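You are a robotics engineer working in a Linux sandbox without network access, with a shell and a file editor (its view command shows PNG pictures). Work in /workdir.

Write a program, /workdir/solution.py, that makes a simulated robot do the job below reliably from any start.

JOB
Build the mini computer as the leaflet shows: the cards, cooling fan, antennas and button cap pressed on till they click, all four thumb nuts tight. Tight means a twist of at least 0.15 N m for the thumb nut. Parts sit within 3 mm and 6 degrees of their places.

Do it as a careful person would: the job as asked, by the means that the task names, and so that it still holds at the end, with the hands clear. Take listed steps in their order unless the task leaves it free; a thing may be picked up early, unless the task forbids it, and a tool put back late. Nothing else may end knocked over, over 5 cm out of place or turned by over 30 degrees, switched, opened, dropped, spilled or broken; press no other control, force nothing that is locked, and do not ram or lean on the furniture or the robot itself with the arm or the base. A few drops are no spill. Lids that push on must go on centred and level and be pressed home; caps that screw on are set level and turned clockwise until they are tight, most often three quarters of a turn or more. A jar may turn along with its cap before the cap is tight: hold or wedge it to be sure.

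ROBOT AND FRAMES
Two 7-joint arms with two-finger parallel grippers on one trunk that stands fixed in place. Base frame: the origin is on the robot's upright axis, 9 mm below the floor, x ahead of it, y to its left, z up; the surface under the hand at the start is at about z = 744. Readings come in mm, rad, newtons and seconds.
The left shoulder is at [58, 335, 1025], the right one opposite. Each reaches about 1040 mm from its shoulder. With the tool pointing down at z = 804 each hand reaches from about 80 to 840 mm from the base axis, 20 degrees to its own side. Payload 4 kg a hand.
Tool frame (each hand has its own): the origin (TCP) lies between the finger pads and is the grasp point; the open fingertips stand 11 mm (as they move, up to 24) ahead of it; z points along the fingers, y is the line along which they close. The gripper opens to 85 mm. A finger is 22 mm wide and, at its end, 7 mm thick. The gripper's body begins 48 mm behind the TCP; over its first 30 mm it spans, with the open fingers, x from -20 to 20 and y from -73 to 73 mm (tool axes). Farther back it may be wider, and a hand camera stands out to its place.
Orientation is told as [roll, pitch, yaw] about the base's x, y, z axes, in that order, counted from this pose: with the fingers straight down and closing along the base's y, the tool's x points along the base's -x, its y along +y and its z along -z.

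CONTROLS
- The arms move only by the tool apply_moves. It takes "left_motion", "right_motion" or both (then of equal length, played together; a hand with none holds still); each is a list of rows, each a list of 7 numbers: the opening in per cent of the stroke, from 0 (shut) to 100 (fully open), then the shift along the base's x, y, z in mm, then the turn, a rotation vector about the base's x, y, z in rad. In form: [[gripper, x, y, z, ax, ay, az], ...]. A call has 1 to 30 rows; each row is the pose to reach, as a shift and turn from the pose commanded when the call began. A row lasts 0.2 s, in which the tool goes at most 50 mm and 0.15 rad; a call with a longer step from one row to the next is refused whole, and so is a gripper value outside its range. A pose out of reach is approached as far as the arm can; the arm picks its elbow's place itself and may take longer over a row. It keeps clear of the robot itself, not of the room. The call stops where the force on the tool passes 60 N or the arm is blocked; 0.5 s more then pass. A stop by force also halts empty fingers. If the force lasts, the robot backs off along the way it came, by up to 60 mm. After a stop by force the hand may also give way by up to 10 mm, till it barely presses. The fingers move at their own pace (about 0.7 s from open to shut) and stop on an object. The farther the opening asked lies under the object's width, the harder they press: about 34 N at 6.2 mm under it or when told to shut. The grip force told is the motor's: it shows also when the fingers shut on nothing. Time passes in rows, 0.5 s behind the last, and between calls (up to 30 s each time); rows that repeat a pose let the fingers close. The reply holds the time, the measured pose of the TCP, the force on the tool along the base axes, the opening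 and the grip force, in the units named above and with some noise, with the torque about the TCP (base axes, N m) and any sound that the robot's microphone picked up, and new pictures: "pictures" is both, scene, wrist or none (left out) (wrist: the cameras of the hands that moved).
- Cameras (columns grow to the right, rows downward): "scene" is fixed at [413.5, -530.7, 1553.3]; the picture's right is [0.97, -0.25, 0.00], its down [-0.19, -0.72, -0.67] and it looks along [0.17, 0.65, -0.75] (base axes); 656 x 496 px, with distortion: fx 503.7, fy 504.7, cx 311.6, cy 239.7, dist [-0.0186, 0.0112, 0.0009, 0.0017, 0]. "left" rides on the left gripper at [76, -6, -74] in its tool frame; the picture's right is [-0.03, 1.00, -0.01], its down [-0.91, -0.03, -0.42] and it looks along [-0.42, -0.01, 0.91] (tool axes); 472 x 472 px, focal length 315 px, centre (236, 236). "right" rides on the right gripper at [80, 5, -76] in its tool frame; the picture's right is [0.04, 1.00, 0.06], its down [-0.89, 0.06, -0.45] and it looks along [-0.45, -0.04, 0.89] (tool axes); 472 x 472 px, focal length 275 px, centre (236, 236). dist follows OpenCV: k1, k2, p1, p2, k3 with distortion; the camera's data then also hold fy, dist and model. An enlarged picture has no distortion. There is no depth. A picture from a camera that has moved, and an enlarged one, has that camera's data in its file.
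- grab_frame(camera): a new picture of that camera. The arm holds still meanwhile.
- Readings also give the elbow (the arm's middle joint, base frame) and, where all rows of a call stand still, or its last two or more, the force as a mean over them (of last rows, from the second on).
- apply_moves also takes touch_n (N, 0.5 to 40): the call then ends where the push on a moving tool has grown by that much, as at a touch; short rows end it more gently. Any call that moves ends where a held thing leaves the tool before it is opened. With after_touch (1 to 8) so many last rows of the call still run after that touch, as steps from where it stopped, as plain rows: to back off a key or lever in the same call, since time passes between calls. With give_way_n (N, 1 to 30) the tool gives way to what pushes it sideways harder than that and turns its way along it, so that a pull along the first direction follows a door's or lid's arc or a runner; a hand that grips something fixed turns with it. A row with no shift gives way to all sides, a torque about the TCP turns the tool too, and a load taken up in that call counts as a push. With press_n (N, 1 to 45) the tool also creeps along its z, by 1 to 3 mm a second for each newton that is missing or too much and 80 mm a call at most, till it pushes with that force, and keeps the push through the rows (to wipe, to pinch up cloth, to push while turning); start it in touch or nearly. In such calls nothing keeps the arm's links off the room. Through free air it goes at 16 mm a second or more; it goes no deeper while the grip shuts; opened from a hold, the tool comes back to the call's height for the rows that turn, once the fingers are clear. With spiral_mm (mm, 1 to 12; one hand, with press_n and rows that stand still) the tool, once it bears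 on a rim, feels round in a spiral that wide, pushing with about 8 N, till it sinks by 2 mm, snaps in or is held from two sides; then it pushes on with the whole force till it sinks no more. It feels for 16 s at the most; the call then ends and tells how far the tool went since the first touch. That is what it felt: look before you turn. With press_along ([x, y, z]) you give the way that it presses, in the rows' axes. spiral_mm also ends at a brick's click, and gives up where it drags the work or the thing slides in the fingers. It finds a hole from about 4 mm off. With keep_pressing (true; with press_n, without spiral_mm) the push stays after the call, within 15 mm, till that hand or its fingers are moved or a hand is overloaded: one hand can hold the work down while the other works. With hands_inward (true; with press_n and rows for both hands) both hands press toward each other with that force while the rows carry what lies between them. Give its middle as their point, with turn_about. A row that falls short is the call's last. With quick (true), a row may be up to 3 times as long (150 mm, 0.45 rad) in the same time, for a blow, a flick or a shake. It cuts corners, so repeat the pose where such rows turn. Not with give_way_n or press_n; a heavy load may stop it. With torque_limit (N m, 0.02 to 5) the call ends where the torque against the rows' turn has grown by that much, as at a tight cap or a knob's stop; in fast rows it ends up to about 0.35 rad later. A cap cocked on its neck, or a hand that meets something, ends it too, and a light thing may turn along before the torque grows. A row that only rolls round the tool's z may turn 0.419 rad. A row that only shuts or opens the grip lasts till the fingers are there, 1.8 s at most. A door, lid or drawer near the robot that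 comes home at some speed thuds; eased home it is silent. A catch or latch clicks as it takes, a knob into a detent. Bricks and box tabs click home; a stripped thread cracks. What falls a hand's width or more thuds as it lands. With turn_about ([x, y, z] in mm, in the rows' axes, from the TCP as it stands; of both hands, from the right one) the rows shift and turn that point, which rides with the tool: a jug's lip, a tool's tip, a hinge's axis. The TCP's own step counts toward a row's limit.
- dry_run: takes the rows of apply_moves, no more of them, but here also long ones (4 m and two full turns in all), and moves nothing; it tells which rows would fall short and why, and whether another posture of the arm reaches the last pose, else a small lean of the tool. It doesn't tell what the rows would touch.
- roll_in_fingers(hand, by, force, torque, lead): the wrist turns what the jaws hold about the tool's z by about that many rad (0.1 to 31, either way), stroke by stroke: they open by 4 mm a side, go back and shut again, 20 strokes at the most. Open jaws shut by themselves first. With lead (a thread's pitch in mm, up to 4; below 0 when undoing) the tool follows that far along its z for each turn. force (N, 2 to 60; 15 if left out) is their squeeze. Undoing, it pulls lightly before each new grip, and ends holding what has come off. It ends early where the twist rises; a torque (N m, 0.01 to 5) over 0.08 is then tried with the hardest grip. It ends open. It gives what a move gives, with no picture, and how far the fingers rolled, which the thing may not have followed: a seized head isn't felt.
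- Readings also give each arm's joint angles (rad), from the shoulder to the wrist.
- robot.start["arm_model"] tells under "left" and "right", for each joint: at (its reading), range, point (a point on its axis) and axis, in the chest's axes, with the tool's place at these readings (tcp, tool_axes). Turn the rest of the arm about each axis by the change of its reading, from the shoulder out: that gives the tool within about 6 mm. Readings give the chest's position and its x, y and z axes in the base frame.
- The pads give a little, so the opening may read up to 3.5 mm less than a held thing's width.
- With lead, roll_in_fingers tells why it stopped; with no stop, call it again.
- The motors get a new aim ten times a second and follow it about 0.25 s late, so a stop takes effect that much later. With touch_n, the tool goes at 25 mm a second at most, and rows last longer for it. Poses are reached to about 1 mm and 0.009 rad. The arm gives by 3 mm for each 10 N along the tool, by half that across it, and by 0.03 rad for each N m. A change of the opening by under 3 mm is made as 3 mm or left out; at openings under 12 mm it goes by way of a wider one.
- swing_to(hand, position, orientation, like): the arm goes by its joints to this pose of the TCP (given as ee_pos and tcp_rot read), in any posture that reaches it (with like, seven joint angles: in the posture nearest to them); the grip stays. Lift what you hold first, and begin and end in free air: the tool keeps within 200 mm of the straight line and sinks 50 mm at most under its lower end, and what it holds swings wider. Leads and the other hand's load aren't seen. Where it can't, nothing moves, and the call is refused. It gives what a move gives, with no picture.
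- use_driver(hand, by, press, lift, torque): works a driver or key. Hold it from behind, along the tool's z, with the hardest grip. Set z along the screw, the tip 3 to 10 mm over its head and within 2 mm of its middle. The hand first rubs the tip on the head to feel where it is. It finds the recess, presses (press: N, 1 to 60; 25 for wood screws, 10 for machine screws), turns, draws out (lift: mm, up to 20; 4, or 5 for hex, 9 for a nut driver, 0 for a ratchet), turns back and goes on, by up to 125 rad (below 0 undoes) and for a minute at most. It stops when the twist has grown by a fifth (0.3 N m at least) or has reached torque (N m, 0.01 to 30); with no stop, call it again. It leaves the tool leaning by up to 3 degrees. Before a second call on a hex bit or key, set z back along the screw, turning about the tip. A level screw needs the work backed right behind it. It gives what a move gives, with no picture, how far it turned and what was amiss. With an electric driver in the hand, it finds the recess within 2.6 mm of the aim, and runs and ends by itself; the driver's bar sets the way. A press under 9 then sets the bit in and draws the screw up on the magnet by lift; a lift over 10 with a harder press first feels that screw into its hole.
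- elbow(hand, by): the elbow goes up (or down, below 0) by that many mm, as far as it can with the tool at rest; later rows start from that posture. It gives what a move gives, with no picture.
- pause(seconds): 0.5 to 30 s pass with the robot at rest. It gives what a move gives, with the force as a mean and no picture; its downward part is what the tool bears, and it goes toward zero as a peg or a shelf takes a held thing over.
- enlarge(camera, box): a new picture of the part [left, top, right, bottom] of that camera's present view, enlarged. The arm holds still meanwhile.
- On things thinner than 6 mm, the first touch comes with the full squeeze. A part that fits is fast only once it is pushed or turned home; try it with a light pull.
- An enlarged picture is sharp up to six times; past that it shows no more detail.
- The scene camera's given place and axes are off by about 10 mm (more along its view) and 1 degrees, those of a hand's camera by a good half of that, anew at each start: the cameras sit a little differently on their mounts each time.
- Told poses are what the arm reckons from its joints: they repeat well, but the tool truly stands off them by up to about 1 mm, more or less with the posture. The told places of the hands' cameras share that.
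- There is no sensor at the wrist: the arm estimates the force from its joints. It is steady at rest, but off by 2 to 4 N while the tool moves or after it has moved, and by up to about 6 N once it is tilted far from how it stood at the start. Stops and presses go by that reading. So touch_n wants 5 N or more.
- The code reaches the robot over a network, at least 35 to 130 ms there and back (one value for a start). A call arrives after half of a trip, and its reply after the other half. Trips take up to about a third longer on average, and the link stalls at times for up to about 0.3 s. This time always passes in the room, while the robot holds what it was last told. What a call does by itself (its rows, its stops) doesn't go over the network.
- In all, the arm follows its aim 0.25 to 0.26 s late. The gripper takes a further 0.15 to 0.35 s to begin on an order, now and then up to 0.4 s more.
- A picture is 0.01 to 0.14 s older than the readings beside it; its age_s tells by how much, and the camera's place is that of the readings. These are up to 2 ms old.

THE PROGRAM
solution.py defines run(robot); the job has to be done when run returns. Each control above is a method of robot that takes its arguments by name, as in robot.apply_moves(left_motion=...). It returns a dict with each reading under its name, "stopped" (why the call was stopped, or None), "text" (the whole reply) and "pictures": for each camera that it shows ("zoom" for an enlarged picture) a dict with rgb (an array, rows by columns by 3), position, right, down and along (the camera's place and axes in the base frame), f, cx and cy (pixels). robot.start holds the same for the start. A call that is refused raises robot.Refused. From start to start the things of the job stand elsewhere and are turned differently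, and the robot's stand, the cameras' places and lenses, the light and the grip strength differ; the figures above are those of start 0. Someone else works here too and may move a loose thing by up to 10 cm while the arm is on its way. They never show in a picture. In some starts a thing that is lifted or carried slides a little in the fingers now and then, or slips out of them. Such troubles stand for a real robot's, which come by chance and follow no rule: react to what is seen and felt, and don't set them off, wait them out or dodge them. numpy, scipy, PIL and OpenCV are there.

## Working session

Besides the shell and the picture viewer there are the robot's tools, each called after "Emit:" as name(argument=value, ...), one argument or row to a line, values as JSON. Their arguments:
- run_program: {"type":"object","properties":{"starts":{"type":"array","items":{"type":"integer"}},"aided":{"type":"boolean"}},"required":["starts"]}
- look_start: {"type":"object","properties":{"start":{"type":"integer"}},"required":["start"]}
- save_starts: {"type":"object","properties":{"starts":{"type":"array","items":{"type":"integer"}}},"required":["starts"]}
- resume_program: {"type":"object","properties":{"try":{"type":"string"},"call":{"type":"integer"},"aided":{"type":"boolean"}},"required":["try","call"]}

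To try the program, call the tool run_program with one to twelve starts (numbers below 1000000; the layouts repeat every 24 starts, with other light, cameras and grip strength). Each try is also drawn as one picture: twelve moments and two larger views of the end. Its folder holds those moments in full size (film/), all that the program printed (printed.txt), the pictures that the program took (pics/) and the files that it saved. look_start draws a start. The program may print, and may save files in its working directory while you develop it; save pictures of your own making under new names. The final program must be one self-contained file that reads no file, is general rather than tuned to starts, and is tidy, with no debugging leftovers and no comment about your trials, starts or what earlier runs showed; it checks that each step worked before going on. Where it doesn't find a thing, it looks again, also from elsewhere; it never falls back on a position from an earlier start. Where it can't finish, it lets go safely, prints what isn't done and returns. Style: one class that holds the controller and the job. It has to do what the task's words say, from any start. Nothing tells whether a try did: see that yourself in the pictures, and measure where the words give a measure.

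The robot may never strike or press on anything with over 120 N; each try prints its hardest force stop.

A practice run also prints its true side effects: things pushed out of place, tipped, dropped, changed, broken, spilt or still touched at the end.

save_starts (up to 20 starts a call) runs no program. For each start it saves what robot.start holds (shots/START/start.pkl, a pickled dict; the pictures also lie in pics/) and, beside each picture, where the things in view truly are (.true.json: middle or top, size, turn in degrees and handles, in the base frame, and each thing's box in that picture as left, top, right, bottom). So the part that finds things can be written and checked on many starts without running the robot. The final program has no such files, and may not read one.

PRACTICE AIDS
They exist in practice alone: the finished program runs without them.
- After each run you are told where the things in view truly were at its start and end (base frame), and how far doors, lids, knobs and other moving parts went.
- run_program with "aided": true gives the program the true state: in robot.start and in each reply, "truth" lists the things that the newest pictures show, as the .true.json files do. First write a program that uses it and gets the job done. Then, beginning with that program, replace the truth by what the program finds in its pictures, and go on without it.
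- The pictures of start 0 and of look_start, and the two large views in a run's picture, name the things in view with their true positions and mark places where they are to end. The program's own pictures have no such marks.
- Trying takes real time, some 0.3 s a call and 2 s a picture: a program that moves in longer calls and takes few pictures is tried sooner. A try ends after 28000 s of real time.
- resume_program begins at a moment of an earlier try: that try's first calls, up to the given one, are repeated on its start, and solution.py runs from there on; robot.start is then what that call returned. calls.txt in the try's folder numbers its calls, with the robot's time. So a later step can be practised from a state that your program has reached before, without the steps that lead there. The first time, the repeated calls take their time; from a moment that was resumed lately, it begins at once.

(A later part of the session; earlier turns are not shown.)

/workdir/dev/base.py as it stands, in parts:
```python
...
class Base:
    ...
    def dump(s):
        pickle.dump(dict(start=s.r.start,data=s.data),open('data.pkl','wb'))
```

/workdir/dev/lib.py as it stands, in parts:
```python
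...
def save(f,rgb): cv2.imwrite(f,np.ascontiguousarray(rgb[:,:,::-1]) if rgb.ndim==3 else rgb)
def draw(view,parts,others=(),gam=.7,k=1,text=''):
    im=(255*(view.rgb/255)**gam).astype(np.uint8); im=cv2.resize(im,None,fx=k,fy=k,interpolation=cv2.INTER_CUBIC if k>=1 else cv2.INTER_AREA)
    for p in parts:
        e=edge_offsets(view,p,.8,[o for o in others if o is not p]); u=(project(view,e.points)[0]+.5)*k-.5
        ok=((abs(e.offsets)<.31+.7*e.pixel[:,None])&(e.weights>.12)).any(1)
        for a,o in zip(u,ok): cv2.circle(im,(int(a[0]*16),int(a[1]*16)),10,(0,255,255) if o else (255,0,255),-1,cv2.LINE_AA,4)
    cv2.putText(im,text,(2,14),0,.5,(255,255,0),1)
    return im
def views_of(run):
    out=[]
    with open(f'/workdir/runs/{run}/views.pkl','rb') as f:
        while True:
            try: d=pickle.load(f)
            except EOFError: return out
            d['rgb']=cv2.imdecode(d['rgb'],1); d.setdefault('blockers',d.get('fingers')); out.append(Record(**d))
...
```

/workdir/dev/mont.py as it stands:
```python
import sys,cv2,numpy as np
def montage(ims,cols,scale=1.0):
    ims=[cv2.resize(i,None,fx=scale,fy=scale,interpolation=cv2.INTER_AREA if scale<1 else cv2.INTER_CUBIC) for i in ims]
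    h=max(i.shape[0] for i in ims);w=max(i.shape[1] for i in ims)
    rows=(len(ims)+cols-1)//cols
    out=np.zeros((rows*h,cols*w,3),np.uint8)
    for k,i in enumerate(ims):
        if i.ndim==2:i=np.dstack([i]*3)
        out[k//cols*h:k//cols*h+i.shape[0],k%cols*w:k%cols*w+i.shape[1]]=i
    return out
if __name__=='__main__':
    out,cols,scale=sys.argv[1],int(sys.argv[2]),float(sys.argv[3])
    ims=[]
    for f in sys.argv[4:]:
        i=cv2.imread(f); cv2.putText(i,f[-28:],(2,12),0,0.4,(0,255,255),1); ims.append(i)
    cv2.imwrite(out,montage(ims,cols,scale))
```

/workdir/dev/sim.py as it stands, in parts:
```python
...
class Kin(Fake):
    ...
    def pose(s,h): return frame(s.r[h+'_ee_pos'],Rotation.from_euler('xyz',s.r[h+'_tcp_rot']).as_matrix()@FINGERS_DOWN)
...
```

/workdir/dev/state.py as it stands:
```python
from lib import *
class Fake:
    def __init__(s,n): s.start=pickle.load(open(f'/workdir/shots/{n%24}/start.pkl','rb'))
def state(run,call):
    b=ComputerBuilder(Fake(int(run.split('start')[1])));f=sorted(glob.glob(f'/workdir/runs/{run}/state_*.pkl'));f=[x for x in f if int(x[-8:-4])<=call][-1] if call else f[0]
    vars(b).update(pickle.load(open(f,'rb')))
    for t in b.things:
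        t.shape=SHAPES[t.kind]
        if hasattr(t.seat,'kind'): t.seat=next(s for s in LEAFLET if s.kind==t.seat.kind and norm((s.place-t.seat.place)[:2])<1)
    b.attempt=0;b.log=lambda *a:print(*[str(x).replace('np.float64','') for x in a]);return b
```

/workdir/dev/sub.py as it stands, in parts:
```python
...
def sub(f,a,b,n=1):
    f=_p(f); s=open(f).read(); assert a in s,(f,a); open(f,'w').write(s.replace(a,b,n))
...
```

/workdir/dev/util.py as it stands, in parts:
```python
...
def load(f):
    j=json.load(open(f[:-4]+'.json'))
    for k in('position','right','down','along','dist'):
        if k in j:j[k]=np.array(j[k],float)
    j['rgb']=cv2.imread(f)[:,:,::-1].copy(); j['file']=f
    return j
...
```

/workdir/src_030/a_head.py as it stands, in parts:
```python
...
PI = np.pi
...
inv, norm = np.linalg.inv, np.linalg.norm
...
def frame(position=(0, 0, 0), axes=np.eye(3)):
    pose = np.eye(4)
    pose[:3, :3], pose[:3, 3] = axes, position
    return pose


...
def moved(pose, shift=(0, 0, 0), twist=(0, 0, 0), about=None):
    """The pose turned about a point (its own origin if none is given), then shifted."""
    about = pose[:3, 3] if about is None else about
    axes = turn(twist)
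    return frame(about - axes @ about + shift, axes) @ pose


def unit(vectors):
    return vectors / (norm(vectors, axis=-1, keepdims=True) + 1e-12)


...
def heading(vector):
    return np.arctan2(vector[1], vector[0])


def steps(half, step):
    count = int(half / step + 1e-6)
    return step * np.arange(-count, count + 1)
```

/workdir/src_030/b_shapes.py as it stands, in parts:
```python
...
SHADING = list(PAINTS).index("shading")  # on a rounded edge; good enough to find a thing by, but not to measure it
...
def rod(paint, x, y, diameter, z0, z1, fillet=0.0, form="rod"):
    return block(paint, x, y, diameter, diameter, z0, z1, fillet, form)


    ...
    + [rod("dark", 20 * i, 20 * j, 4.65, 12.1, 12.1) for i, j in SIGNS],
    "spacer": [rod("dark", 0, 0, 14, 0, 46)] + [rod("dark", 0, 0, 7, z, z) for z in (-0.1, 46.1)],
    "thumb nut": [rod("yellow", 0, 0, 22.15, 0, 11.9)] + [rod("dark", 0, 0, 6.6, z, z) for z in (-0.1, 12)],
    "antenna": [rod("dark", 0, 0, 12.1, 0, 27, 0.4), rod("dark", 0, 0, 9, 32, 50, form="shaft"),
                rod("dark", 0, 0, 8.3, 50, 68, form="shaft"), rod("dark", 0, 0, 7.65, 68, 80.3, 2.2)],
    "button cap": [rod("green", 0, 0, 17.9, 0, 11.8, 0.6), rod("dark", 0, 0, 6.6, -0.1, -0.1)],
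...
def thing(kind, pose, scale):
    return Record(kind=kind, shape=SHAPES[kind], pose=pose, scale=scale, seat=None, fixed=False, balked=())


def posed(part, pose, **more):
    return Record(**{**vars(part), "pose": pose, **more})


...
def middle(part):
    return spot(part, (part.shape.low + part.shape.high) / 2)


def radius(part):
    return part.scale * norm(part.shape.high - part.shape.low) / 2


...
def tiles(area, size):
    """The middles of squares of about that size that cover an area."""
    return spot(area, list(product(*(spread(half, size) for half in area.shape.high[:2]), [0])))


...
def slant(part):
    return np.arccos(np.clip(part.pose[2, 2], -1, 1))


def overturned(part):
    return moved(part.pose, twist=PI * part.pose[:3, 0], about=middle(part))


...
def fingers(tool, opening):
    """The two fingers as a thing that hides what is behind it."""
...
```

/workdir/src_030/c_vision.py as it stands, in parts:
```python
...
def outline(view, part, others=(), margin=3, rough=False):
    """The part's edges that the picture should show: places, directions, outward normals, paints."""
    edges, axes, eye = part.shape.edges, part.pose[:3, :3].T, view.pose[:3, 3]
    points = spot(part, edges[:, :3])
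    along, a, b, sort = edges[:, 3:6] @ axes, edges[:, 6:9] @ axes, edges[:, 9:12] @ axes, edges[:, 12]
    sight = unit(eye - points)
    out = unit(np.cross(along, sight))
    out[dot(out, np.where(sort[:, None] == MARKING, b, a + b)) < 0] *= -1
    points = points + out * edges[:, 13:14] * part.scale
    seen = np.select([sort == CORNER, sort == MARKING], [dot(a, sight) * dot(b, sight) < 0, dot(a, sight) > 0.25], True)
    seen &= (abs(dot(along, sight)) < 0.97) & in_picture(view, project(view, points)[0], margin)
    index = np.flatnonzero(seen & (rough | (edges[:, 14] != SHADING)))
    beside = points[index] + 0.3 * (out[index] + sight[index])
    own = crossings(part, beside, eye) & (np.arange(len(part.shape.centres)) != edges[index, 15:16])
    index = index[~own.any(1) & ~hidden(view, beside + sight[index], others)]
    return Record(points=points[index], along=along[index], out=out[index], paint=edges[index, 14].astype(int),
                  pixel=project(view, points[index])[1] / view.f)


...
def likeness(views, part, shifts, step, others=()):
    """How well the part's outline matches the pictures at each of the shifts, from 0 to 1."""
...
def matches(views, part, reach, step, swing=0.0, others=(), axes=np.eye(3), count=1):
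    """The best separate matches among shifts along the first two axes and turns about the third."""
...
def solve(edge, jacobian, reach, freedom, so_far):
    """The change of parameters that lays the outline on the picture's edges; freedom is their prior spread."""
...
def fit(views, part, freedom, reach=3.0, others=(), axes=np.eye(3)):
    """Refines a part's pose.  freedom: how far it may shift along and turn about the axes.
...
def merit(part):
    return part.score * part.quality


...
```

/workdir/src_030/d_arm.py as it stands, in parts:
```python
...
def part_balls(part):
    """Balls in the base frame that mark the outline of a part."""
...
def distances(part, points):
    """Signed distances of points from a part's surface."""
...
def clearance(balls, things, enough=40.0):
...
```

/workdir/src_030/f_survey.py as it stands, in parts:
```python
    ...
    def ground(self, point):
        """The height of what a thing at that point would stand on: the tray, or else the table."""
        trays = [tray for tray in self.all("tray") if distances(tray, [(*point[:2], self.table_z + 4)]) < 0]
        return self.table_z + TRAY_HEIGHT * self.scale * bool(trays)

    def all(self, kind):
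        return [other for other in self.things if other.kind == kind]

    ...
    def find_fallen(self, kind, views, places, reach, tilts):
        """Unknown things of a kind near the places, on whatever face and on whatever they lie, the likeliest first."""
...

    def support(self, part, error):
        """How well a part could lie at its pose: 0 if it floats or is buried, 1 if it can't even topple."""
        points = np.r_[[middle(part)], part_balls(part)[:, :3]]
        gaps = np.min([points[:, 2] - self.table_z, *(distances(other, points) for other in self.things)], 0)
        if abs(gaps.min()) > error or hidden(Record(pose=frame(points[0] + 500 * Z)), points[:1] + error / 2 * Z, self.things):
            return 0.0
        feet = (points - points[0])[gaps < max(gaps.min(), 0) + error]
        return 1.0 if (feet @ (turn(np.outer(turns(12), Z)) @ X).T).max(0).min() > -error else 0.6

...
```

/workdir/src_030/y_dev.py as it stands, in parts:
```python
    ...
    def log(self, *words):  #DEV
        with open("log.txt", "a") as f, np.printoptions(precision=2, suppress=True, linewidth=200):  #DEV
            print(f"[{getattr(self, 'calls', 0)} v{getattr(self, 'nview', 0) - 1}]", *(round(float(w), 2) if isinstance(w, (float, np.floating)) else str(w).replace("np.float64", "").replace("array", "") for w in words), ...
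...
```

```bash
cd /workdir/dev; cat > t_ant2.py <<'E'
from state import *
import lib
C=[]
for run in sorted(os.listdir('/workdir/runs')):
    if run[:3]<'022' or not os.path.exists(f'/workdir/runs/{run}/views.pkl') or not os.path.exists(f'/workdir/runs/{run}/log.txt'): continue
    L=[m for l in open(f'/workdir/runs/{run}/log.txt') if (m:=re.match(r'\[(\d+) v(\d+)\] (antenna|spacer) \[\(\[([^\]]*)\], (\d+), \(?([\d.]+)\)?, \(?([\d.]+)',l))]
    L=[m for m in L if 60<int(m[5])<120]
    if not L: continue
    V=views_of(run)
    for m in L:
        n=int(m[2]);pt=np.array(eval(m[4]),float)
        if n>=len(V): continue
        v=V[n]
        if v.f<400 or not hasattr(v,'things'): continue
        tr=[thing(*t) for t in v.things if t[0]=='tray']
        if tr and distances(tr[0],[(*pt[:2],tr[0].pose[2,3]+4)])[0]<0:
            print(run,m[1],n,m[3],pt,m[5],m[6],m[7]);C.append((run,int(m[1]),n,m[3],pt,V[n-2:n+1]))
pickle.dump([(a,b,c,d,e,[{**vars(v),'cache':{},'blockers':[]} for v in f]) for a,b,c,d,e,f in C],open('/tmp/ontray.pkl','wb'))
ims=[cv2.resize(draw(c[5][0],[],text=f'{i} {c[0][:3]} {c[0][9:]} {c[2]}'),(236,236)) for i,c in enumerate(C)]
ims+=[ims[0]*0]*(-len(ims)%6)
save('/workdir/view/a.png',np.vstack([np.hstack(ims[i:i+6]) for i in range(0,len(ims),6)]))
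E
timeout 560 python3 -u t_ant2.py 2>&1 | cut -c1-200 | head -50
```

```text
025_start14 630 183 antenna [ 770. -253.  742.] 95 0.53 0.92
025_start3 296 110 spacer [ 678. -259.  741.] 90 0.57 0.62
025_start3 402 155 spacer [ 678. -260.  741.] 90 0.55 0.59
027_start20 848 235 antenna [ 714. -269.  744.] 83 0.58 0.9
027_start8 1864 541 antenna [ 702. -265.  745.] 92 0.53 0.93
027_start8 2057 603 antenna [ 674. -306.  749.] 69 0.2 0.2
033_start271 807 232 antenna [ 715. -130.  752.] 83 0.49 0.78
033_start271 852 243 antenna [705. -44. 758.] 92 0.33 0.46
033_start271 858 246 antenna [ 693. -136.  759.] 84 0.38 0.54
033_start271 864 249 antenna [ 693. -136.  759.] 81 0.2 0.48
033_start271 870 252 antenna [ 716. -121.  756.] 92 0.32 0.51
```

View /workdir/view/a.png

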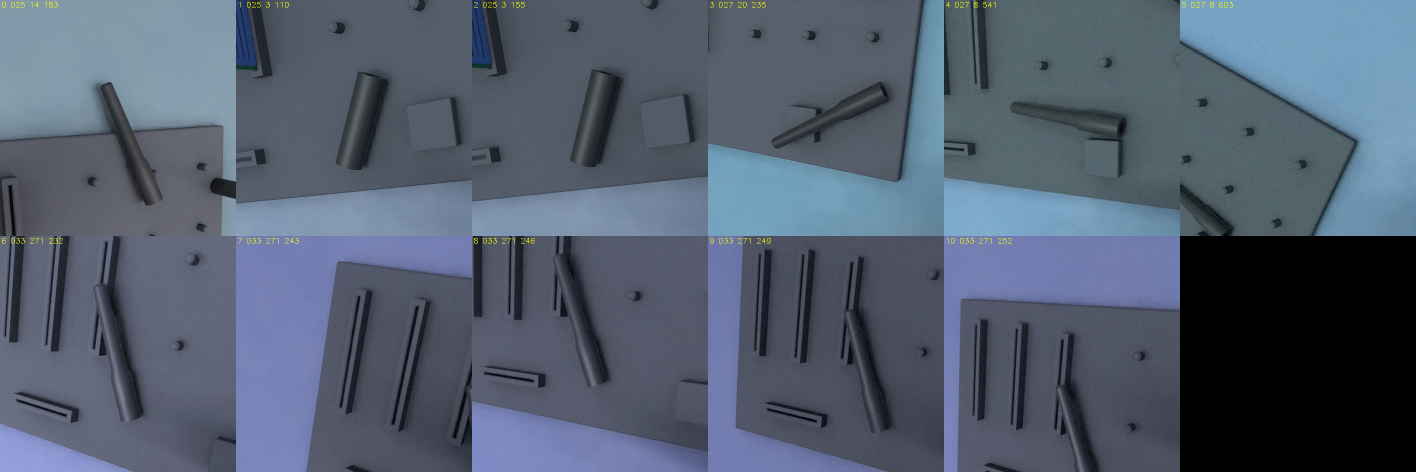

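```bash
cd /workdir/dev; sed -n 95,165p ../src/b_shapes.py; cat > t_ant3.py <<'E'
# all antenna/spacer hunts where a lying one was in view: cache the jobs
from state import *
J=[]
for run in sorted(os.listdir('/workdir/runs')):
    if run[:3]<'025' or not os.path.exists(f'/workdir/runs/{run}/views.pkl') or not os.path.exists(f'/workdir/runs/{run}/log.txt'): continue
    L=[m for l in open(f'/workdir/runs/{run}/log.txt') if (m:=re.match(r'\[(\d+) v(\d+)\] (antenna|spacer) \[\(\[([^\]]*)\], (\d+), \(?([\d.]+)\)?, \(?([\d.]+)',l))]
    if not L: continue
    V=views_of(run)
    for m in L[:7]:
        n=int(m[2])
        if n<len(V) and hasattr(V[n],'things'): print(run,m[1],n,m[3],m[4],m[5],m[6],m[7],'C' if V[n].f>400 else 'W')
E
timeout 560 python3 -u t_ant3.py 2>&1 | awk '$8>50 && $8<130' | cut -c1-100 | head -90
```

```text
def rim(piece, step):
    """Points round a piece's level outline, inside its fillet, with their outward normals."""
    hx, hy = piece.half[:2] - piece.fillet
    if piece.form != "box":
        angles = np.linspace(0, 2 * PI, max(12, int(2 * PI * hx / step)), endpoint=False)
        out = np.c_[np.cos(angles), np.sin(angles), 0 * angles]
        return zip(hx * out, -out if piece.form == "hole" else out)
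    return [(sign * depth * out + t * along, sign * out)
            for out, along, depth, span in ((X, Y, hx, hy), (Y, X, hy, hx)) for sign in (1, -1)
            for t in spread(span, step)]


def spread(half, step):
    count = max(1, round(2 * half / step))
    return half * ((2 * np.arange(count) + 1) / count - 1)


def edges_of(piece, step):
    """Samples a piece's edges: place, direction, the two faces that meet there, and the sort of edge."""
    if piece.half.min() == 0:
        axes = np.roll(np.eye(3), 2 - piece.half.argmin(), axis=0)
        face = axes[2] * (-1 if piece.centre @ axes[2] < 0 else 1)
        return [(p @ axes, np.cross(face, out @ axes), face, out @ axes, MARKING)
                for p, out in rim(Record(half=axes @ piece.half, fillet=0, form=piece.form), step)]
    (hx, hy, hz), edges = piece.half - piece.fillet, []
    if piece.form != "shaft":
        no_foot = piece.paint in ("white", "steel") or piece.centre[2] - piece.half[2] > 10
        edges += [(p + hz * up, np.cross(Z, out), up, out, CORNER)
                  for up in ([Z] if no_foot else [Z, -Z]) for p, out in rim(piece, step)]
    if piece.half[2] > 1.6 and piece.form == "box":
        edges += [((i * hx, j * hy, z), Z, i * X, j * Y, CORNER) for i, j in SIGNS for z in spread(hz, step)]
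    elif piece.half[2] > 1.6:
        edges += [(z * Z, sign * Z, 0 * Z, 0 * Z, FLANK) for sign in (1, -1) for z in spread(hz, step)]
    return edges


def shape_of(pieces):
    """A model's bounds, its solids, and a table of its edges with their fillets, paints and solids."""
    solids = [p for p in pieces if p.half.min() > 0]
    step, rows = 0.8 + max(norm(p.half) for p in pieces) / 35, []
    for piece in (p for p in pieces if p.paint):
        owner = next((k for k, solid in enumerate(solids) if solid is piece), -1)
        rows += [(*(piece.centre + p), *along, *a, *b, sort, piece.half[0] if sort == FLANK else piece.fillet,
                  list(PAINTS).index(piece.paint), owner) for p, along, a, b, sort in edges_of(piece, step)]
    return Record(edges=np.reshape(rows, (-1, 16)), low=np.min([p.centre - p.half for p in pieces], 0),
                  high=np.max([p.centre + p.half for p in pieces], 0), **solids_of(solids))


def solids_of(pieces):
    return dict(centres=np.array([p.centre for p in pieces]).reshape(-1, 3),
                halves=np.array([p.half for p in pieces]).reshape(-1, 3),
                rounds=np.array([p.form != "box" for p in pieces], bool))


SHAPES = {kind: shape_of(pieces) for kind, pieces in MODELS.items()}


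def thing(kind, pose, scale):
    return Record(kind=kind, shape=SHAPES[kind], pose=pose, scale=scale, seat=None, fixed=False, balked=())


def posed(part, pose, **more):
    return Record(**{**vars(part), "pose": pose, **more})


def spot(part, point):
    """Where a point of a part's model is in the base frame."""
    return at(part.pose, np.asarray(point, float) * part.scale)


025_start0 337 101 spacer 416.0, 208.0, 796.0 89 0.4 0.48 C
025_start11 313 97 spacer 568.0, -293.0, 744.0 89 0.7 0.99 W
025_start11 320 100 spacer 568.0, -293.0, 744.0 90 0.67 0.99 C
025_start14 624 180 antenna 785.0, -244.0, 740.0 94 0.25 0.55 W
025_start14 630 183 antenna 770.0, -253.0, 742.0 95 0.53 0.92 C
025_start2 352 104 spacer 475.0, -121.0, 740.0 89 0.76 0.99 W
025_start2 358 107 spacer 475.0, -121.0, 741.0 90 0.67 0.98 C
025_start2 496 147 spacer 366.0, -269.0, 741.0 89 0.76 0.99 W
025_start2 502 150 spacer 367.0, -269.0, 741.0 90 0.68 0.96 C
025_start2 535 159 spacer 409.0, -182.0, 741.0 89 0.74 0.99 W
025_start2 542 162 spacer 409.0, -182.0, 741.0 90 0.66 0.97 C
025_start3 265 95 antenna 784.0, -423.0, 731.0 92 0.7 0.94 W
025_start3 271 98 antenna 776.0, -402.0, 733.0 93 0.68 0.86 C
025_start3 277 101 antenna 784.0, -423.0, 732.0 92 0.7 0.94 W
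025_start3 284 104 antenna 784.0, -427.0, 733.0 93 0.68 0.86 C
025_start3 290 107 spacer 677.0, -256.0, 740.0 90 0.63 0.97 W
025_start3 296 110 spacer 678.0, -259.0, 741.0 90 0.57 0.62 C
025_start3 302 113 antenna 777.0, -399.0, 733.0 93 0.7 0.94 W
025_start8 1332 347 antenna 593.0, 48.0, 796.0 89 0.43 0.6 W
025_start8 1339 350 antenna 592.0, 22.0, 796.0 93 0.3 0.36 C
025_start8 1345 353 antenna 591.0, -1.0, 798.0 99 0.31 0.41 C
025_start8 1435 369 antenna 624.0, 47.0, 747.0 88 0.3 0.67 W
025_start8 1442 372 antenna 652.0, 87.0, 828.0 65 0.29 0.55 C
027_start10 346 102 spacer 669.0, 91.0, 745.0 89 0.75 0.99 W
027_start10 354 105 spacer 669.0, 92.0, 745.0 90 0.67 0.98 C
027_start15 1392 536 antenna 566.0, -325.0, 747.0 94 0.71 0.96 W
027_start15 1398 539 antenna 566.0, -326.0, 747.0 93 0.67 0.94 C
027_start16 444 133 spacer 562.0, -193.0, 742.0 89 0.75 0.99 W
027_start16 450 136 spacer 562.0, -193.0, 743.0 90 0.7 0.99 C
027_start20 842 232 antenna 714.0, -268.0, 743.0 82 0.61 0.95 W
027_start20 848 235 antenna 714.0, -269.0, 744.0 83 0.58 0.9 C
027_start5 262 80 spacer 492.0, -390.0, 736.0 90 0.75 0.99 W
027_start5 269 83 spacer 492.0, -390.0, 736.0 90 0.73 0.93 C
027_start5 658 188 antenna 648.0, -164.0, 736.0 92 0.68 0.95 W
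027_start5 664 191 antenna 648.0, -165.0, 736.0 93 0.67 0.93 C
027_start8 1842 532 antenna 658.0, -315.0, 735.0 88 0.56 0.92 W
033_start271 221 71 spacer 496.0, -33.0, 750.0 90 0.73 0.99 W
033_start271 227 74 spacer 496.0, -33.0, 751.0 90 0.77 1.0 C
033_start271 800 229 antenna 714.0, -127.0, 753.0 83 0.32 0.52 W
033_start271 807 232 antenna 715.0, -130.0, 752.0 83 0.49 0.78 C
033_start271 846 240 antenna 711.0, -43.0, 759.0 92 0.41 0.62 W
033_start271 852 243 antenna 705.0, -44.0, 758.0 92 0.33 0.46 C
033_start271 858 246 antenna 693.0, -136.0, 759.0 84 0.38 0.54 C
033_start275 385 118 spacer 567.0, -313.0, 743.0 89 0.72 0.96 W
033_start275 392 121 spacer 567.0, -313.0, 743.0 90 0.75 0.9 C
033_start275 718 207 antenna 528.0, -135.0, 741.0 94 0.66 0.95 W
033_start275 724 210 antenna 528.0, -136.0, 742.0 93 0.7 0.93 C
033_start276 390 116 spacer 517.0, -374.0, 749.0 90 0.77 1.0 W
033_start276 397 119 spacer 517.0, -374.0, 749.0 90 0.76 0.91 C
033_start276 798 231 antenna 647.0, -491.0, 748.0 93 0.71 0.95 W
033_start276 804 234 antenna 648.0, -491.0, 748.0 93 0.65 0.91 C
033_start278 758 211 antenna 568.0, 140.0, 800.0 93 0.7 0.94 W
033_start278 764 214 antenna 568.0, 140.0, 801.0 93 0.75 0.94 C
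033_start278 802 222 antenna 568.0, 152.0, 800.0 92 0.7 0.94 W
033_start278 809 225 antenna 568.0, 152.0, 801.0 93 0.75 0.94 C
033_start286 429 120 spacer 494.0, -52.0, 732.0 87 0.68 0.98 W
033_start286 437 123 spacer 494.0, -52.0, 733.0 90 0.69 1.0 C
```

```bash
cd /workdir/dev; cat > t_ant4.py <<'E'
from state import *
import lib
from multiprocessing import Pool
mode=sys.argv[1]
CASES=[('033_start271',800,229,'antenna',0),('033_start271',807,232,'antenna',(714,-127,753)),('033_start271',846,240,'antenna',0),('033_start271',858,246,'antenna',(675,-144,758)),
('025_start14',624,180,'antenna',0),('025_start14',630,183,'antenna',(785,-244,740)),('025_start3',290,107,'spacer',0),('025_start3',296,110,'spacer',(677,-256,740)),
('027_start20',842,232,'antenna',0),('027_start20',848,235,'antenna',(714,-268,743)),('027_start8',1864,541,'antenna',(702,-265,745)),('033_start278',758,211,'antenna',0),('033_start278',764,214,'antenna',(568,140,800)),('033_start275',724,210,'antenna',(528,-135,741)),('033_start275',392,121,'spacer',(567,-313,743))]
if not os.path.exists('/tmp/cases.pkl'):
    D={}
    for run in {c[0] for c in CASES}:
        V=views_of(run)
        for c in CASES:
            if c[0]==run: D[c[:3]]=[{**vars(v),'cache':{},'blockers':[]} for v in V[c[2]-2:c[2]+1]]
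    pickle.dump(D,open('/tmp/cases.pkl','wb'))
D=pickle.load(open('/tmp/cases.pkl','rb'))
def work(c):
    run,call,n,kind,pt=c;vs=[Record(**v) for v in D[c[:3]]]
    for v in vs: v.blockers=[fingers(v.tool,85)]
    b=state(run,call);b.log=lambda *a:0;b.things=[thing(*t) for t in vs[-1].things]
    if pt: F=b.find_fallen(kind,vs,[np.array(pt,float)],25,steps(PI,PI/8))
    else:
        A=0;B=0
        for v in vs:
            d=unit(v.pose[:3,:3]@np.r_[(np.array([236,236-.15*v.f])-v.centre)/v.f,1]);P=np.eye(3)-np.outer(d,d);A=A+P;B=B+P@v.pose[:3,3]
        q=np.linalg.solve(A+1e-4*np.outer(Z,Z),B+1e-4*Z*b.table_z)
        reach=16*np.clip(radius(thing(kind,None,b.scale))/9,3,10);F=b.find_fallen(kind,vs,tiles(thing('surroundings',frame(q),1.),1.9*reach),reach,steps(PI,PI/2))
    s=f"{run[9:]} v{n} {kind[:4]} {'C' if pt else 'W'}"
    G=[]
    for p in F:
        if all(norm(middle(p)-middle(q))>1.5 or p.pose[:3,2]@q.pose[:3,2]<.99 for q in G): G.append(p)
    for p in G[:3]: s+=f" | {merit(p):.2f} {middle(p).round().astype(int)} h{heading(p.pose[:3,2])*57.3:.0f} t{slant(p)*57.3:.0f}"
    return s
for s in Pool(2).imap(work,CASES): print(s)
E
timeout 560 python3 -u t_ant4.py old 2>&1 | cut -c1-170 | head -30
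cp -r ../src ../src_034
cat > e.py <<'E'
from sub import *
f='b_shapes.py'
sub(f,'''rod("dark", 0, 0, 7.65, 68, 80.3, 2.2)],''','''rod("dark", 0, 0, 7.65, 68, 80.3, 2.2),
                rod("shading", 0, 0, 6, 0, 27, form="shaft"), rod("shading", 0, 0, 4.2, 30, 78, form="shaft")],''')
sub(f,'''[rod("dark", 0, 0, 14, 0, 46)] +''','''[rod("dark", 0, 0, 14, 0, 46), rod("shading", 0, 0, 7, 0, 46, form="shaft")] +''')
f='c_vision.py'
sub(f,'''    index = np.flatnonzero(seen & (rough | (edges[:, 14] != SHADING)))
''','''    is_sharp = edges[:, 14] != SHADING
    index = np.flatnonzero(seen & (is_sharp | rough & (abs(along[:, 2]) < 0.5)))
''')
sub(f,'''index[~own.any(1) & ~hidden''','''index[~(own.any(1) & is_sharp[index]) & ~hidden''')
E
python3 e.py; echo; timeout 560 python3 -u t_ant4.py new 2>&1 | cut -c1-170 | head -30
```

```text
271 v229 ante W | 0.19 [740 -42 757] h-173 t91 | 0.15 [ 717 -126  753] h-154 t83 | 0.09 [ 671 -157  749] h-152 t93
271 v232 ante C | 0.18 [ 717 -133  758] h-148 t85 | 0.10 [ 738 -115  757] h12 t98 | 0.10 [ 702 -129  766] h-152 t102
271 v240 ante W | 0.23 [ 640 -187  748] h102 t92 | 0.22 [ 640 -188  747] h-82 t89 | 0.21 [ 642 -198  747] h-82 t91
271 v246 ante C | 0.20 [ 693 -135  759] h-145 t83 | 0.10 [ 693 -137  760] h30 t77 | 0.06 [ 669 -153  762] h34 t87
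14 v180 ante W | 0.55 [ 770 -253  741] h31 t96 | 0.22 [ 770 -253  741] h-149 t72 | 0.21 [ 785 -244  740] h30 t95
14 v183 ante C | 0.49 [ 770 -253  742] h30 t95 | 0.21 [ 769 -254  742] h-150 t76 | 0.13 [ 768 -251  742] h-156 t77
3 v107 spac W | 0.64 [ 677 -256  740] h167 t89 | 0.39 [ 700 -132  742] h-166 t89 | 0.26 [ 726 -164  763] h13 t90
3 v110 spac C | 0.35 [ 678 -259  741] h167 t90 | 0.35 [ 676 -259  741] h167 t90 | 0.16 [ 668 -257  741] h167 t90
20 v232 ante W | 0.56 [ 714 -268  743] h114 t82 | 0.27 [ 803 -139  739] h169 t95 | 0.27 [ 714 -269  743] h-62 t98
20 v235 ante C | 0.52 [ 714 -269  744] h114 t83 | 0.28 [ 709 -257  744] h113 t84 | 0.17 [ 715 -268  738] h-61 t102
8 v541 ante C | 0.49 [ 702 -265  745] h83 t92 | 0.18 [ 702 -266  742] h-93 t87 | 0.15 [ 702 -266  744] h-101 t86
278 v211 ante W | 0.66 [568 140 800] h48 t93 | 0.31 [568 139 800] h-136 t86 | 0.27 [539 106 807] h-129 t75
278 v214 ante C | 0.70 [568 140 801] h48 t93 | 0.36 [576 149 799] h-129 t74 | 0.26 [568 139 801] h-130 t75
275 v210 ante C | 0.65 [ 528 -136  742] h120 t93 | 0.31 [ 533 -144  743] h120 t92 | 0.20 [ 518 -116  740] h119 t92
275 v121 spac C | 0.66 [ 567 -313  743] h-5 t90 | 0.51 [ 567 -313  743] h174 t87 | 0.25 [ 579 -314  743] h175 t90

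271 v229 ante W | 0.07 [ 643 -141  748] h94 t90 | 0.07 [ 640 -109  750] h96 t84 | 0.06 [ 652 -233  749] h-86 t96
271 v232 ante C
271 v240 ante W | 0.15 [ 639 -165  781] h92 t17 | 0.12 [ 638 -161  781] h-108 t167 | 0.10 [625 -87 776] h93 t17
271 v246 ante C | 0.03 [ 658 -118  786] h134 t156
14 v180 ante W | 0.36 [ 770 -253  741] h31 t96 | 0.15 [ 770 -253  741] h-149 t72 | 0.06 [ 628 -299  733] h98 t84
14 v183 ante C | 0.37 [ 770 -253  742] h30 t95 | 0.07 [ 769 -252  744] h-152 t71 | 0.06 [ 780 -245  765] h-155 t35
3 v107 spac W | 0.60 [ 677 -256  740] h167 t90 | 0.34 [ 667 -254  740] h167 t90 | 0.14 [ 714 -162  751] h13 t89
3 v110 spac C | 0.34 [ 678 -259  741] h167 t90 | 0.34 [ 676 -259  741] h167 t90 | 0.16 [ 667 -257  741] h167 t90
20 v232 ante W | 0.07 [ 691 -166  728] h83 t85 | 0.04 [ 718 -317  734] h178 t76
20 v235 ante C | 0.51 [ 714 -269  744] h114 t83 | 0.38 [ 715 -270  744] h113 t79 | 0.18 [ 707 -251  744] h114 t77
8 v541 ante C | 0.09 [ 705 -263  757] h88 t114 | 0.09 [ 706 -262  760] h-94 t56 | 0.08 [ 702 -290  767] h62 t26
278 v211 ante W | 0.32 [566 137 801] h48 t92 | 0.28 [561 132 801] h48 t93 | 0.17 [547 117 796] h-128 t36
278 v214 ante C | 0.38 [570 142 801] h48 t93 | 0.25 [577 151 798] h-130 t75 | 0.25 [574 147 799] h-129 t74
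275 v210 ante C | 0.32 [ 529 -135  744] h118 t89 | 0.09 [ 537 -135  756] h102 t65 | 0.08 [ 540 -136  759] h99 t61
275 v121 spac C | 0.59 [ 567 -313  743] h-5 t90 | 0.23 [ 579 -314  743] h175 t90 | 0.10 [ 579 -313  759] h169 t20
```

```bash
cd /workdir/dev; cp ../src_034/*.py ../src/; cat > t_ant5.py <<'E'
from state import *
import lib
D=pickle.load(open('/tmp/cases.pkl','rb'))
vs=[Record(**v) for v in D[('033_start271',807,232)]]
rows=[]
for v in vs:
    L=np.log(v.rgb.astype(np.float32)+10).mean(2)
    g=lambda s:cv2.GaussianBlur(L,(0,0),s)
    hp=g(1)-g(3)
    gr=np.hypot(cv2.Sobel(hp,-1,1,0),cv2.Sobel(hp,-1,0,1))/8
    rows.append(np.vstack([np.clip((L-L.mean())*250+140,0,255)[70:390,140:340],np.clip(gr*8000,0,255)[70:390,140:340]]))
save('/workdir/view/a.png',cv2.resize(np.hstack(rows).astype(np.uint8),None,fx=1.8,fy=1.8))
E
python3 t_ant5.py
```

```text
(no output)
```

View /workdir/view/a.png

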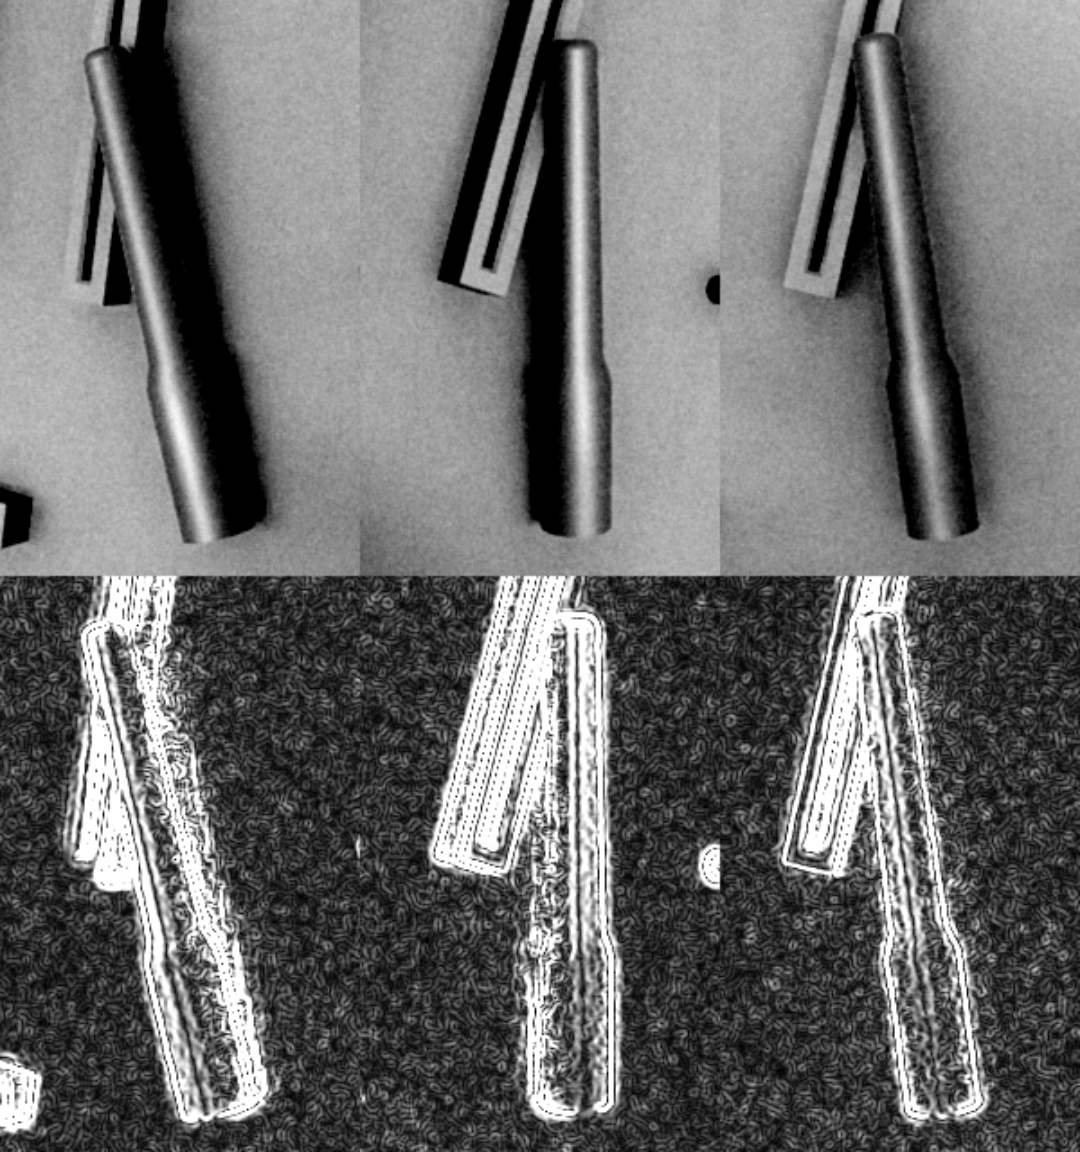

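```bash
cd /workdir/dev; diff -rq ../src ../src_034; cat > t_ant6.py <<'E'
from state import *
import lib
from multiprocessing import Pool
D=pickle.load(open('/tmp/cases.pkl','rb'))
def work(c):
    run,call,n,kind,pt=c;vs=[Record(**v) for v in D[c[:3]]]
    for v in vs: v.blockers=[fingers(v.tool,85)]
    b=state(run,call);b.log=lambda *a:0;b.things=[thing(*t) for t in vs[-1].things]
    F=b.find_fallen(kind,vs,[np.array(pt,float)],25,steps(PI,PI/8));p=F[0];t0=time.time()
    side=unit(np.cross(Z,p.pose[:3,2]));up=np.cross(p.pose[:3,2],side)
    shifts=np.array(list(product(steps(6,.7),steps(10,1.2))))@[side,up]
    R=[]
    for pose,a,e in product((p.pose,overturned(p)),steps(.14,.02),steps(.12,.04)):
        q=posed(p,moved(pose,twist=a*up+e*side,about=middle(p)))
        s=likeness(vs,q,shifts,.3,());R.append((s.max(),posed(q,moved(q.pose,shifts[s.argmax()]))))
    R.sort(key=lambda r:-r[0]);out=f'{run} {n} {time.time()-t0:.0f}s first {merit(p):.2f} fine {likeness(vs,p,np.zeros((1,3)),.3,b.things)[0]:.2f}'
    for s,q in R[:40:4]:
        q=fit(vs,q,(3,3,3,.05,.05,.05),1.5,b.things)
        out+=f"\n  {s:.2f} {likeness(vs,q,np.zeros((1,3)),.3,b.things)[0]:.2f} q{q.quality:.2f} {middle(q).round(1)} h{heading(q.pose[:3,2])*57.3:.0f} t{slant(q)*57.3:.0f} sup {b.support(q,3.5)}"
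    return out
for s in Pool(2).imap(work,[('033_start271',807,232,'antenna',(714,-127,753)),('033_start271',858,246,'antenna',(675,-144,758)),('025_start3',296,110,'spacer',(677,-256,740))]): print(s)
E
timeout 500 python3 -u t_ant6.py | head -50
```

```text
033_start271 232 1s first 0.18 fine 0.19
  0.29 0.34 q0.68 [ 714.6 -130.2  753.1] h27 t91 sup 0.0
  0.29 0.33 q0.63 [ 715.  -130.   754.7] h26 t96 sup 0.0
  0.28 0.33 q0.64 [ 714.6 -130.2  753.2] h26 t98 sup 0.0
  0.26 0.33 q0.66 [ 714.6 -130.2  753.1] h26 t98 sup 0.0
  0.26 0.28 q0.63 [ 714.5 -130.2  752.1] h-154 t89 sup 0.0
  0.25 0.33 q0.65 [ 714.7 -130.2  752.6] h26 t99 sup 0.0
  0.24 0.25 q0.52 [ 714.2 -129.3  753.3] h-152 t92 sup 1.0
  0.24 0.28 q0.61 [ 714.5 -130.2  752.1] h-154 t89 sup 0.0
  0.24 0.33 q0.66 [ 714.6 -130.2  753.1] h27 t98 sup 0.0
  0.23 0.34 q0.68 [ 714.6 -130.2  753.1] h27 t92 sup 0.0
033_start271 246 1s first 0.20 fine 0.20
  0.26 0.32 q0.67 [ 690.  -132.8  753.4] h32 t91 sup 0.0
  0.26 0.30 q0.64 [ 690.9 -132.3  754.9] h32 t96 sup 0.0
  0.25 0.31 q0.64 [ 690.2 -132.5  751.8] h32 t100 sup 0.0
  0.25 0.27 q0.59 [ 689.9 -132.6  751.3] h-149 t90 sup 0.0
  0.24 0.29 q0.62 [ 690.  -132.6  751. ] h32 t102 sup 0.0
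  0.24 0.30 q0.65 [ 690.8 -132.3  754.6] h32 t96 sup 0.0
  0.23 0.27 q0.59 [ 689.8 -132.6  751.2] h-149 t90 sup 0.0
  0.23 0.29 q0.62 [ 689.9 -132.6  751. ] h32 t102 sup 0.0
  0.22 0.31 q0.63 [ 690.1 -132.5  751.9] h32 t100 sup 0.0
  0.22 0.27 q0.63 [ 690.  -132.7  750.7] h-150 t88 sup 0.0
025_start3 110 1s first 0.35 fine 0.34
  0.34 0.34 q0.62 [ 677.6 -259.4  740.8] h167 t90 sup 1.0
  0.30 0.34 q0.60 [ 677.7 -259.4  740.8] h-13 t90 sup 1.0
  0.30 0.33 q0.62 [ 677.7 -259.4  740.8] h167 t90 sup 1.0
  0.29 0.34 q0.61 [ 677.6 -259.4  740.8] h-13 t90 sup 1.0
  0.29 0.33 q0.61 [ 677.7 -259.4  740.8] h-13 t91 sup 1.0
  0.29 0.34 q0.60 [ 677.6 -259.4  740.8] h167 t90 sup 1.0
  0.28 0.33 q0.61 [ 677.7 -259.4  740.8] h-13 t91 sup 1.0
  0.28 0.34 q0.61 [ 677.6 -259.4  740.8] h167 t90 sup 1.0
  0.28 0.33 q0.61 [ 677.7 -259.3  740.4] h168 t88 sup 1.0
  0.27 0.34 q0.61 [ 677.6 -259.4  740.8] h167 t90 sup 1.0
```

```bash
cd /workdir/dev; cat > e.py <<'E'
from sub import *
f='f_survey.py'
sub(f,'''    def support(self, part, error):''','''    def unburied(self, part):
        """The part's pose, raised as far as it reaches into the table or the tray."""
        return moved(part.pose, max(0, *(self.ground(ball) - ball[2] for ball in part_balls(part))) * Z)

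    def pinpoint(self, views, part, others):
        """A part from close by.  An antenna that lies on the tray is dark on dark, and is told from its shadow by its sharp edges."""
        if part.kind != "antenna" or abs(part.pose[2, 2]) > 0.3 or self.ground(middle(part)) == self.table_z:
            return part
        poses = [moved(pose, twist=tilt * np.cross(Z, pose[:3, 2]), about=middle(part))
                 for pose in (part.pose, overturned(part)) for tilt in steps(0.2, 0.04)]
        starts = [matches(views, posed(part, self.unburied(posed(part, pose))), 6, 0.4, 0.14, others)[0] for pose in poses]
        found = [fit(views, start, (2, 2, 2, .04, .04, .03), 1.2, others) for start in [part, *starts]]
        for seen in found:
            seen.score = likeness(views, seen, np.zeros((1, 3)), 0.4, others)[0] * (clearance(part_balls(seen), others) > -2)
        return max(found, key=merit)

    def support(self, part, error):''')
E
python3 e.py; cat > t_ant6.py <<'E'
from state import *
import lib
from multiprocessing import Pool
C=pickle.load(open('/tmp/ontray.pkl','rb'))
def work(c):
    run,call,n,kind,pt,vs=c;vs=[Record(**v) for v in vs]
    for v in vs: v.blockers=[fingers(v.tool,85)]
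    b=state(run,call);b.log=lambda *a:0;b.things=[thing(*t) for t in vs[-1].things]
    F=b.find_fallen(kind,vs,[np.array(pt,float)],25,steps(PI,PI/8));out=f'{run} {n}'
    d=lambda q:f"{q.score:.2f}x{q.quality:.2f}={merit(q):.2f} {middle(q).round(1)} h{heading(q.pose[:3,2])*57.3:.0f} t{slant(q)*57.3:.0f}"
    for p in F[:3]:
        t0=time.time();q=b.pinpoint(vs,p,b.things);q2=b.pinpoint(vs[:2],p,b.things)
        out+=f"\n  {d(p)} -> {d(q)} | two: {d(q2)} {time.time()-t0:.0f}s"
    return out
for s in Pool(2).imap(work,[c for c in C if c[3]=='antenna']): print(s)
E
timeout 500 python3 -u t_ant6.py | head -50
```

```text
025_start14 183
  0.53x0.92=0.49 [ 769.8 -253.4  741.9] h30 t95 -> 0.54x0.93=0.50 [ 769.8 -253.4  741.9] h30 t95 | two: 0.56x0.93=0.52 [ 769.8 -253.2  742.3] h30 t95 12s
  0.54x0.92=0.49 [ 769.8 -253.4  741.9] h30 t95 -> 0.54x0.92=0.50 [ 769.8 -253.4  741.9] h30 t95 | two: 0.56x0.94=0.53 [ 769.8 -253.2  742.3] h30 t95 12s
  0.53x0.91=0.49 [ 769.8 -253.4  741.9] h30 t95 -> 0.54x0.93=0.50 [ 769.8 -253.4  741.9] h30 t95 | two: 0.56x0.93=0.52 [ 769.8 -253.2  742.3] h30 t95 12s
027_start20 235
  0.58x0.91=0.52 [ 714.  -268.8  743.6] h114 t83 -> 0.54x0.91=0.49 [ 714.  -268.8  743.6] h114 t83 | two: 0.55x0.91=0.50 [ 713.9 -268.8  743.8] h114 t82 11s
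  0.57x0.90=0.52 [ 714.  -268.8  743.6] h114 t83 -> 0.54x0.90=0.49 [ 714.  -268.8  743.6] h114 t83 | two: 0.55x0.90=0.49 [ 713.9 -268.8  743.7] h114 t83 11s
  0.57x0.90=0.52 [ 714.  -268.8  743.6] h114 t83 -> 0.54x0.90=0.49 [ 714.  -268.8  743.6] h114 t83 | two: 0.55x0.90=0.49 [ 713.9 -268.8  743.8] h114 t82 11s
027_start8 541
  0.53x0.93=0.49 [ 702.  -265.5  745.1] h83 t92 -> 0.48x0.93=0.45 [ 702.  -265.5  745.1] h83 t92 | two: 0.52x0.93=0.48 [ 702.  -265.3  745.6] h83 t92 12s
  0.52x0.92=0.48 [ 702.  -265.5  745.1] h83 t92 -> 0.48x0.92=0.44 [ 702.  -265.5  745.1] h83 t92 | two: 0.52x0.93=0.48 [ 702.  -265.3  745.6] h83 t92 12s
  0.52x0.92=0.47 [ 702.  -265.5  745.1] h83 t92 -> 0.48x0.92=0.44 [ 702.  -265.5  745.1] h83 t92 | two: 0.52x0.93=0.48 [ 702.  -265.4  745.6] h83 t91 11s
027_start8 603
  0.31x0.40=0.12 [ 649.7 -334.8  735.5] h56 t90 -> 0.31x0.40=0.12 [ 649.7 -334.8  735.5] h56 t90 | two: 0.31x0.40=0.12 [ 649.7 -334.8  735.5] h56 t90 0s
  0.19x0.28=0.05 [ 688.5 -277.5  746.3] h-110 t87 -> 0.14x0.24=0.03 [ 690.8 -271.8  746.4] h-118 t84 | two: 0.18x0.34=0.06 [ 688.9 -276.1  748.1] h-119 t89 11s
  0.19x0.22=0.04 [ 680.8 -291.5  747.1] h-120 t96 -> 0.17x0.28=0.05 [ 685.9 -293.6  743.1] h-124 t93 | two: 0.18x0.27=0.05 [ 681.4 -287.4  747.5] h-117 t86 11s
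033_start271 232
  0.36x0.51=0.19 [ 717.1 -132.7  757.7] h-148 t85 -> 0.35x0.76=0.27 [ 715.3 -129.7  761.5] h27 t85 | two: 0.34x0.74=0.25 [ 715.3 -129.7  761.5] h27 t85 12s
  0.35x0.48=0.17 [ 718.5 -134.1  759.6] h31 t95 -> 0.35x0.77=0.27 [ 715.4 -129.7  761.5] h27 t85 | two: 0.34x0.74=0.25 [ 715.4 -129.7  761.5] h27 t85 12s
  0.19x0.56=0.11 [ 739.2 -118.2  749.8] h-156 t91 -> 0.20x0.50=0.10 [ 734.  -123.6  758.2] h22 t93 | two: 0.27x0.62=0.16 [ 745.7 -118.4  757.6] h-155 t88 11s
033_start271 243
  0.33x0.47=0.15 [709.7 -43.3 758.6] h-173 t93 -> 0.00x0.46=0.00 [709.7 -43.3 758.6] h-173 t93 | two: 0.00x0.48=0.00 [709.6 -42.9 757.9] h-173 t93 12s
  0.13x0.29=0.04 [711.3 -44.1 772.6] h16 t123 -> 0.13x0.29=0.04 [711.3 -44.1 772.6] h16 t123 | two: 0.13x0.29=0.04 [711.3 -44.1 772.6] h16 t123 0s
  0.14x0.26=0.04 [703.7 -45.  774.2] h6 t45 -> 0.14x0.26=0.04 [703.7 -45.  774.2] h6 t45 | two: 0.14x0.26=0.04 [703.7 -45.  774.2] h6 t45 0s
033_start271 246
  0.37x0.71=0.27 [ 719.  -118.9  757.2] h-148 t92 -> 0.25x0.54=0.13 [ 721.5 -114.2  761.9] h-142 t102 | two: 0.27x0.64=0.17 [ 722.1 -114.   761.8] h-142 t102 11s
  0.37x0.61=0.22 [ 702.2 -128.9  756.2] h-146 t90 -> 0.25x0.67=0.17 [ 694.9 -130.   761.5] h31 t85 | two: 0.28x0.69=0.19 [ 696.4 -131.7  757.4] h27 t92 13s
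  0.37x0.60=0.22 [ 721.2 -116.3  751. ] h-154 t92 -> 0.25x0.52=0.13 [ 718.7 -121.   761. ] h-147 t84 | two: 0.29x0.59=0.17 [ 725.8 -111.5  762.6] h-143 t100 10s
033_start271 249
  0.31x0.38=0.12 [ 686.5 -128.6  760.8] h37 t72 -> 0.31x0.38=0.12 [ 686.5 -128.6  760.8] h37 t72 | two: 0.31x0.38=0.12 [ 686.5 -128.6  760.8] h37 t72 0s
  0.20x0.42=0.08 [ 689.  -126.3  761.3] h-147 t86 -> 0.35x0.74=0.26 [ 691.3 -132.3  761.1] h31 t85 | two: 0.31x0.68=0.22 [ 691.3 -132.3  761.1] h31 t85 13s
  0.14x0.37=0.05 [ 693.7 -142.6  773. ] h19 t58 -> 0.14x0.37=0.05 [ 693.7 -142.6  773. ] h19 t58 | two: 0.14x0.37=0.05 [ 693.7 -142.6  773. ] h19 t58 0s
033_start271 252
  0.23x0.54=0.12 [ 688.8 -140.   761.7] h34 t99 -> 0.29x0.60=0.17 [ 683.3 -143.9  762.6] h31 t91 | two: 0.33x0.66=0.22 [ 684.  -143.5  762.6] h31 t91 8s
  0.28x0.42=0.12 [ 718.8 -120.3  758.8] h22 t73 -> 0.19x0.37=0.07 [ 715.1 -123.1  762.9] h-151 t102 | two: 0.20x0.39=0.08 [ 712.7 -125.2  762.5] h21 t81 9s
  0.23x0.49=0.11 [ 693.9 -137.3  762.3] h35 t100 -> 0.27x0.58=0.16 [ 688.6 -140.7  762.6] h31 t89 | two: 0.31x0.63=0.20 [ 688.5 -140.7  762.5] h31 t89 8s
```

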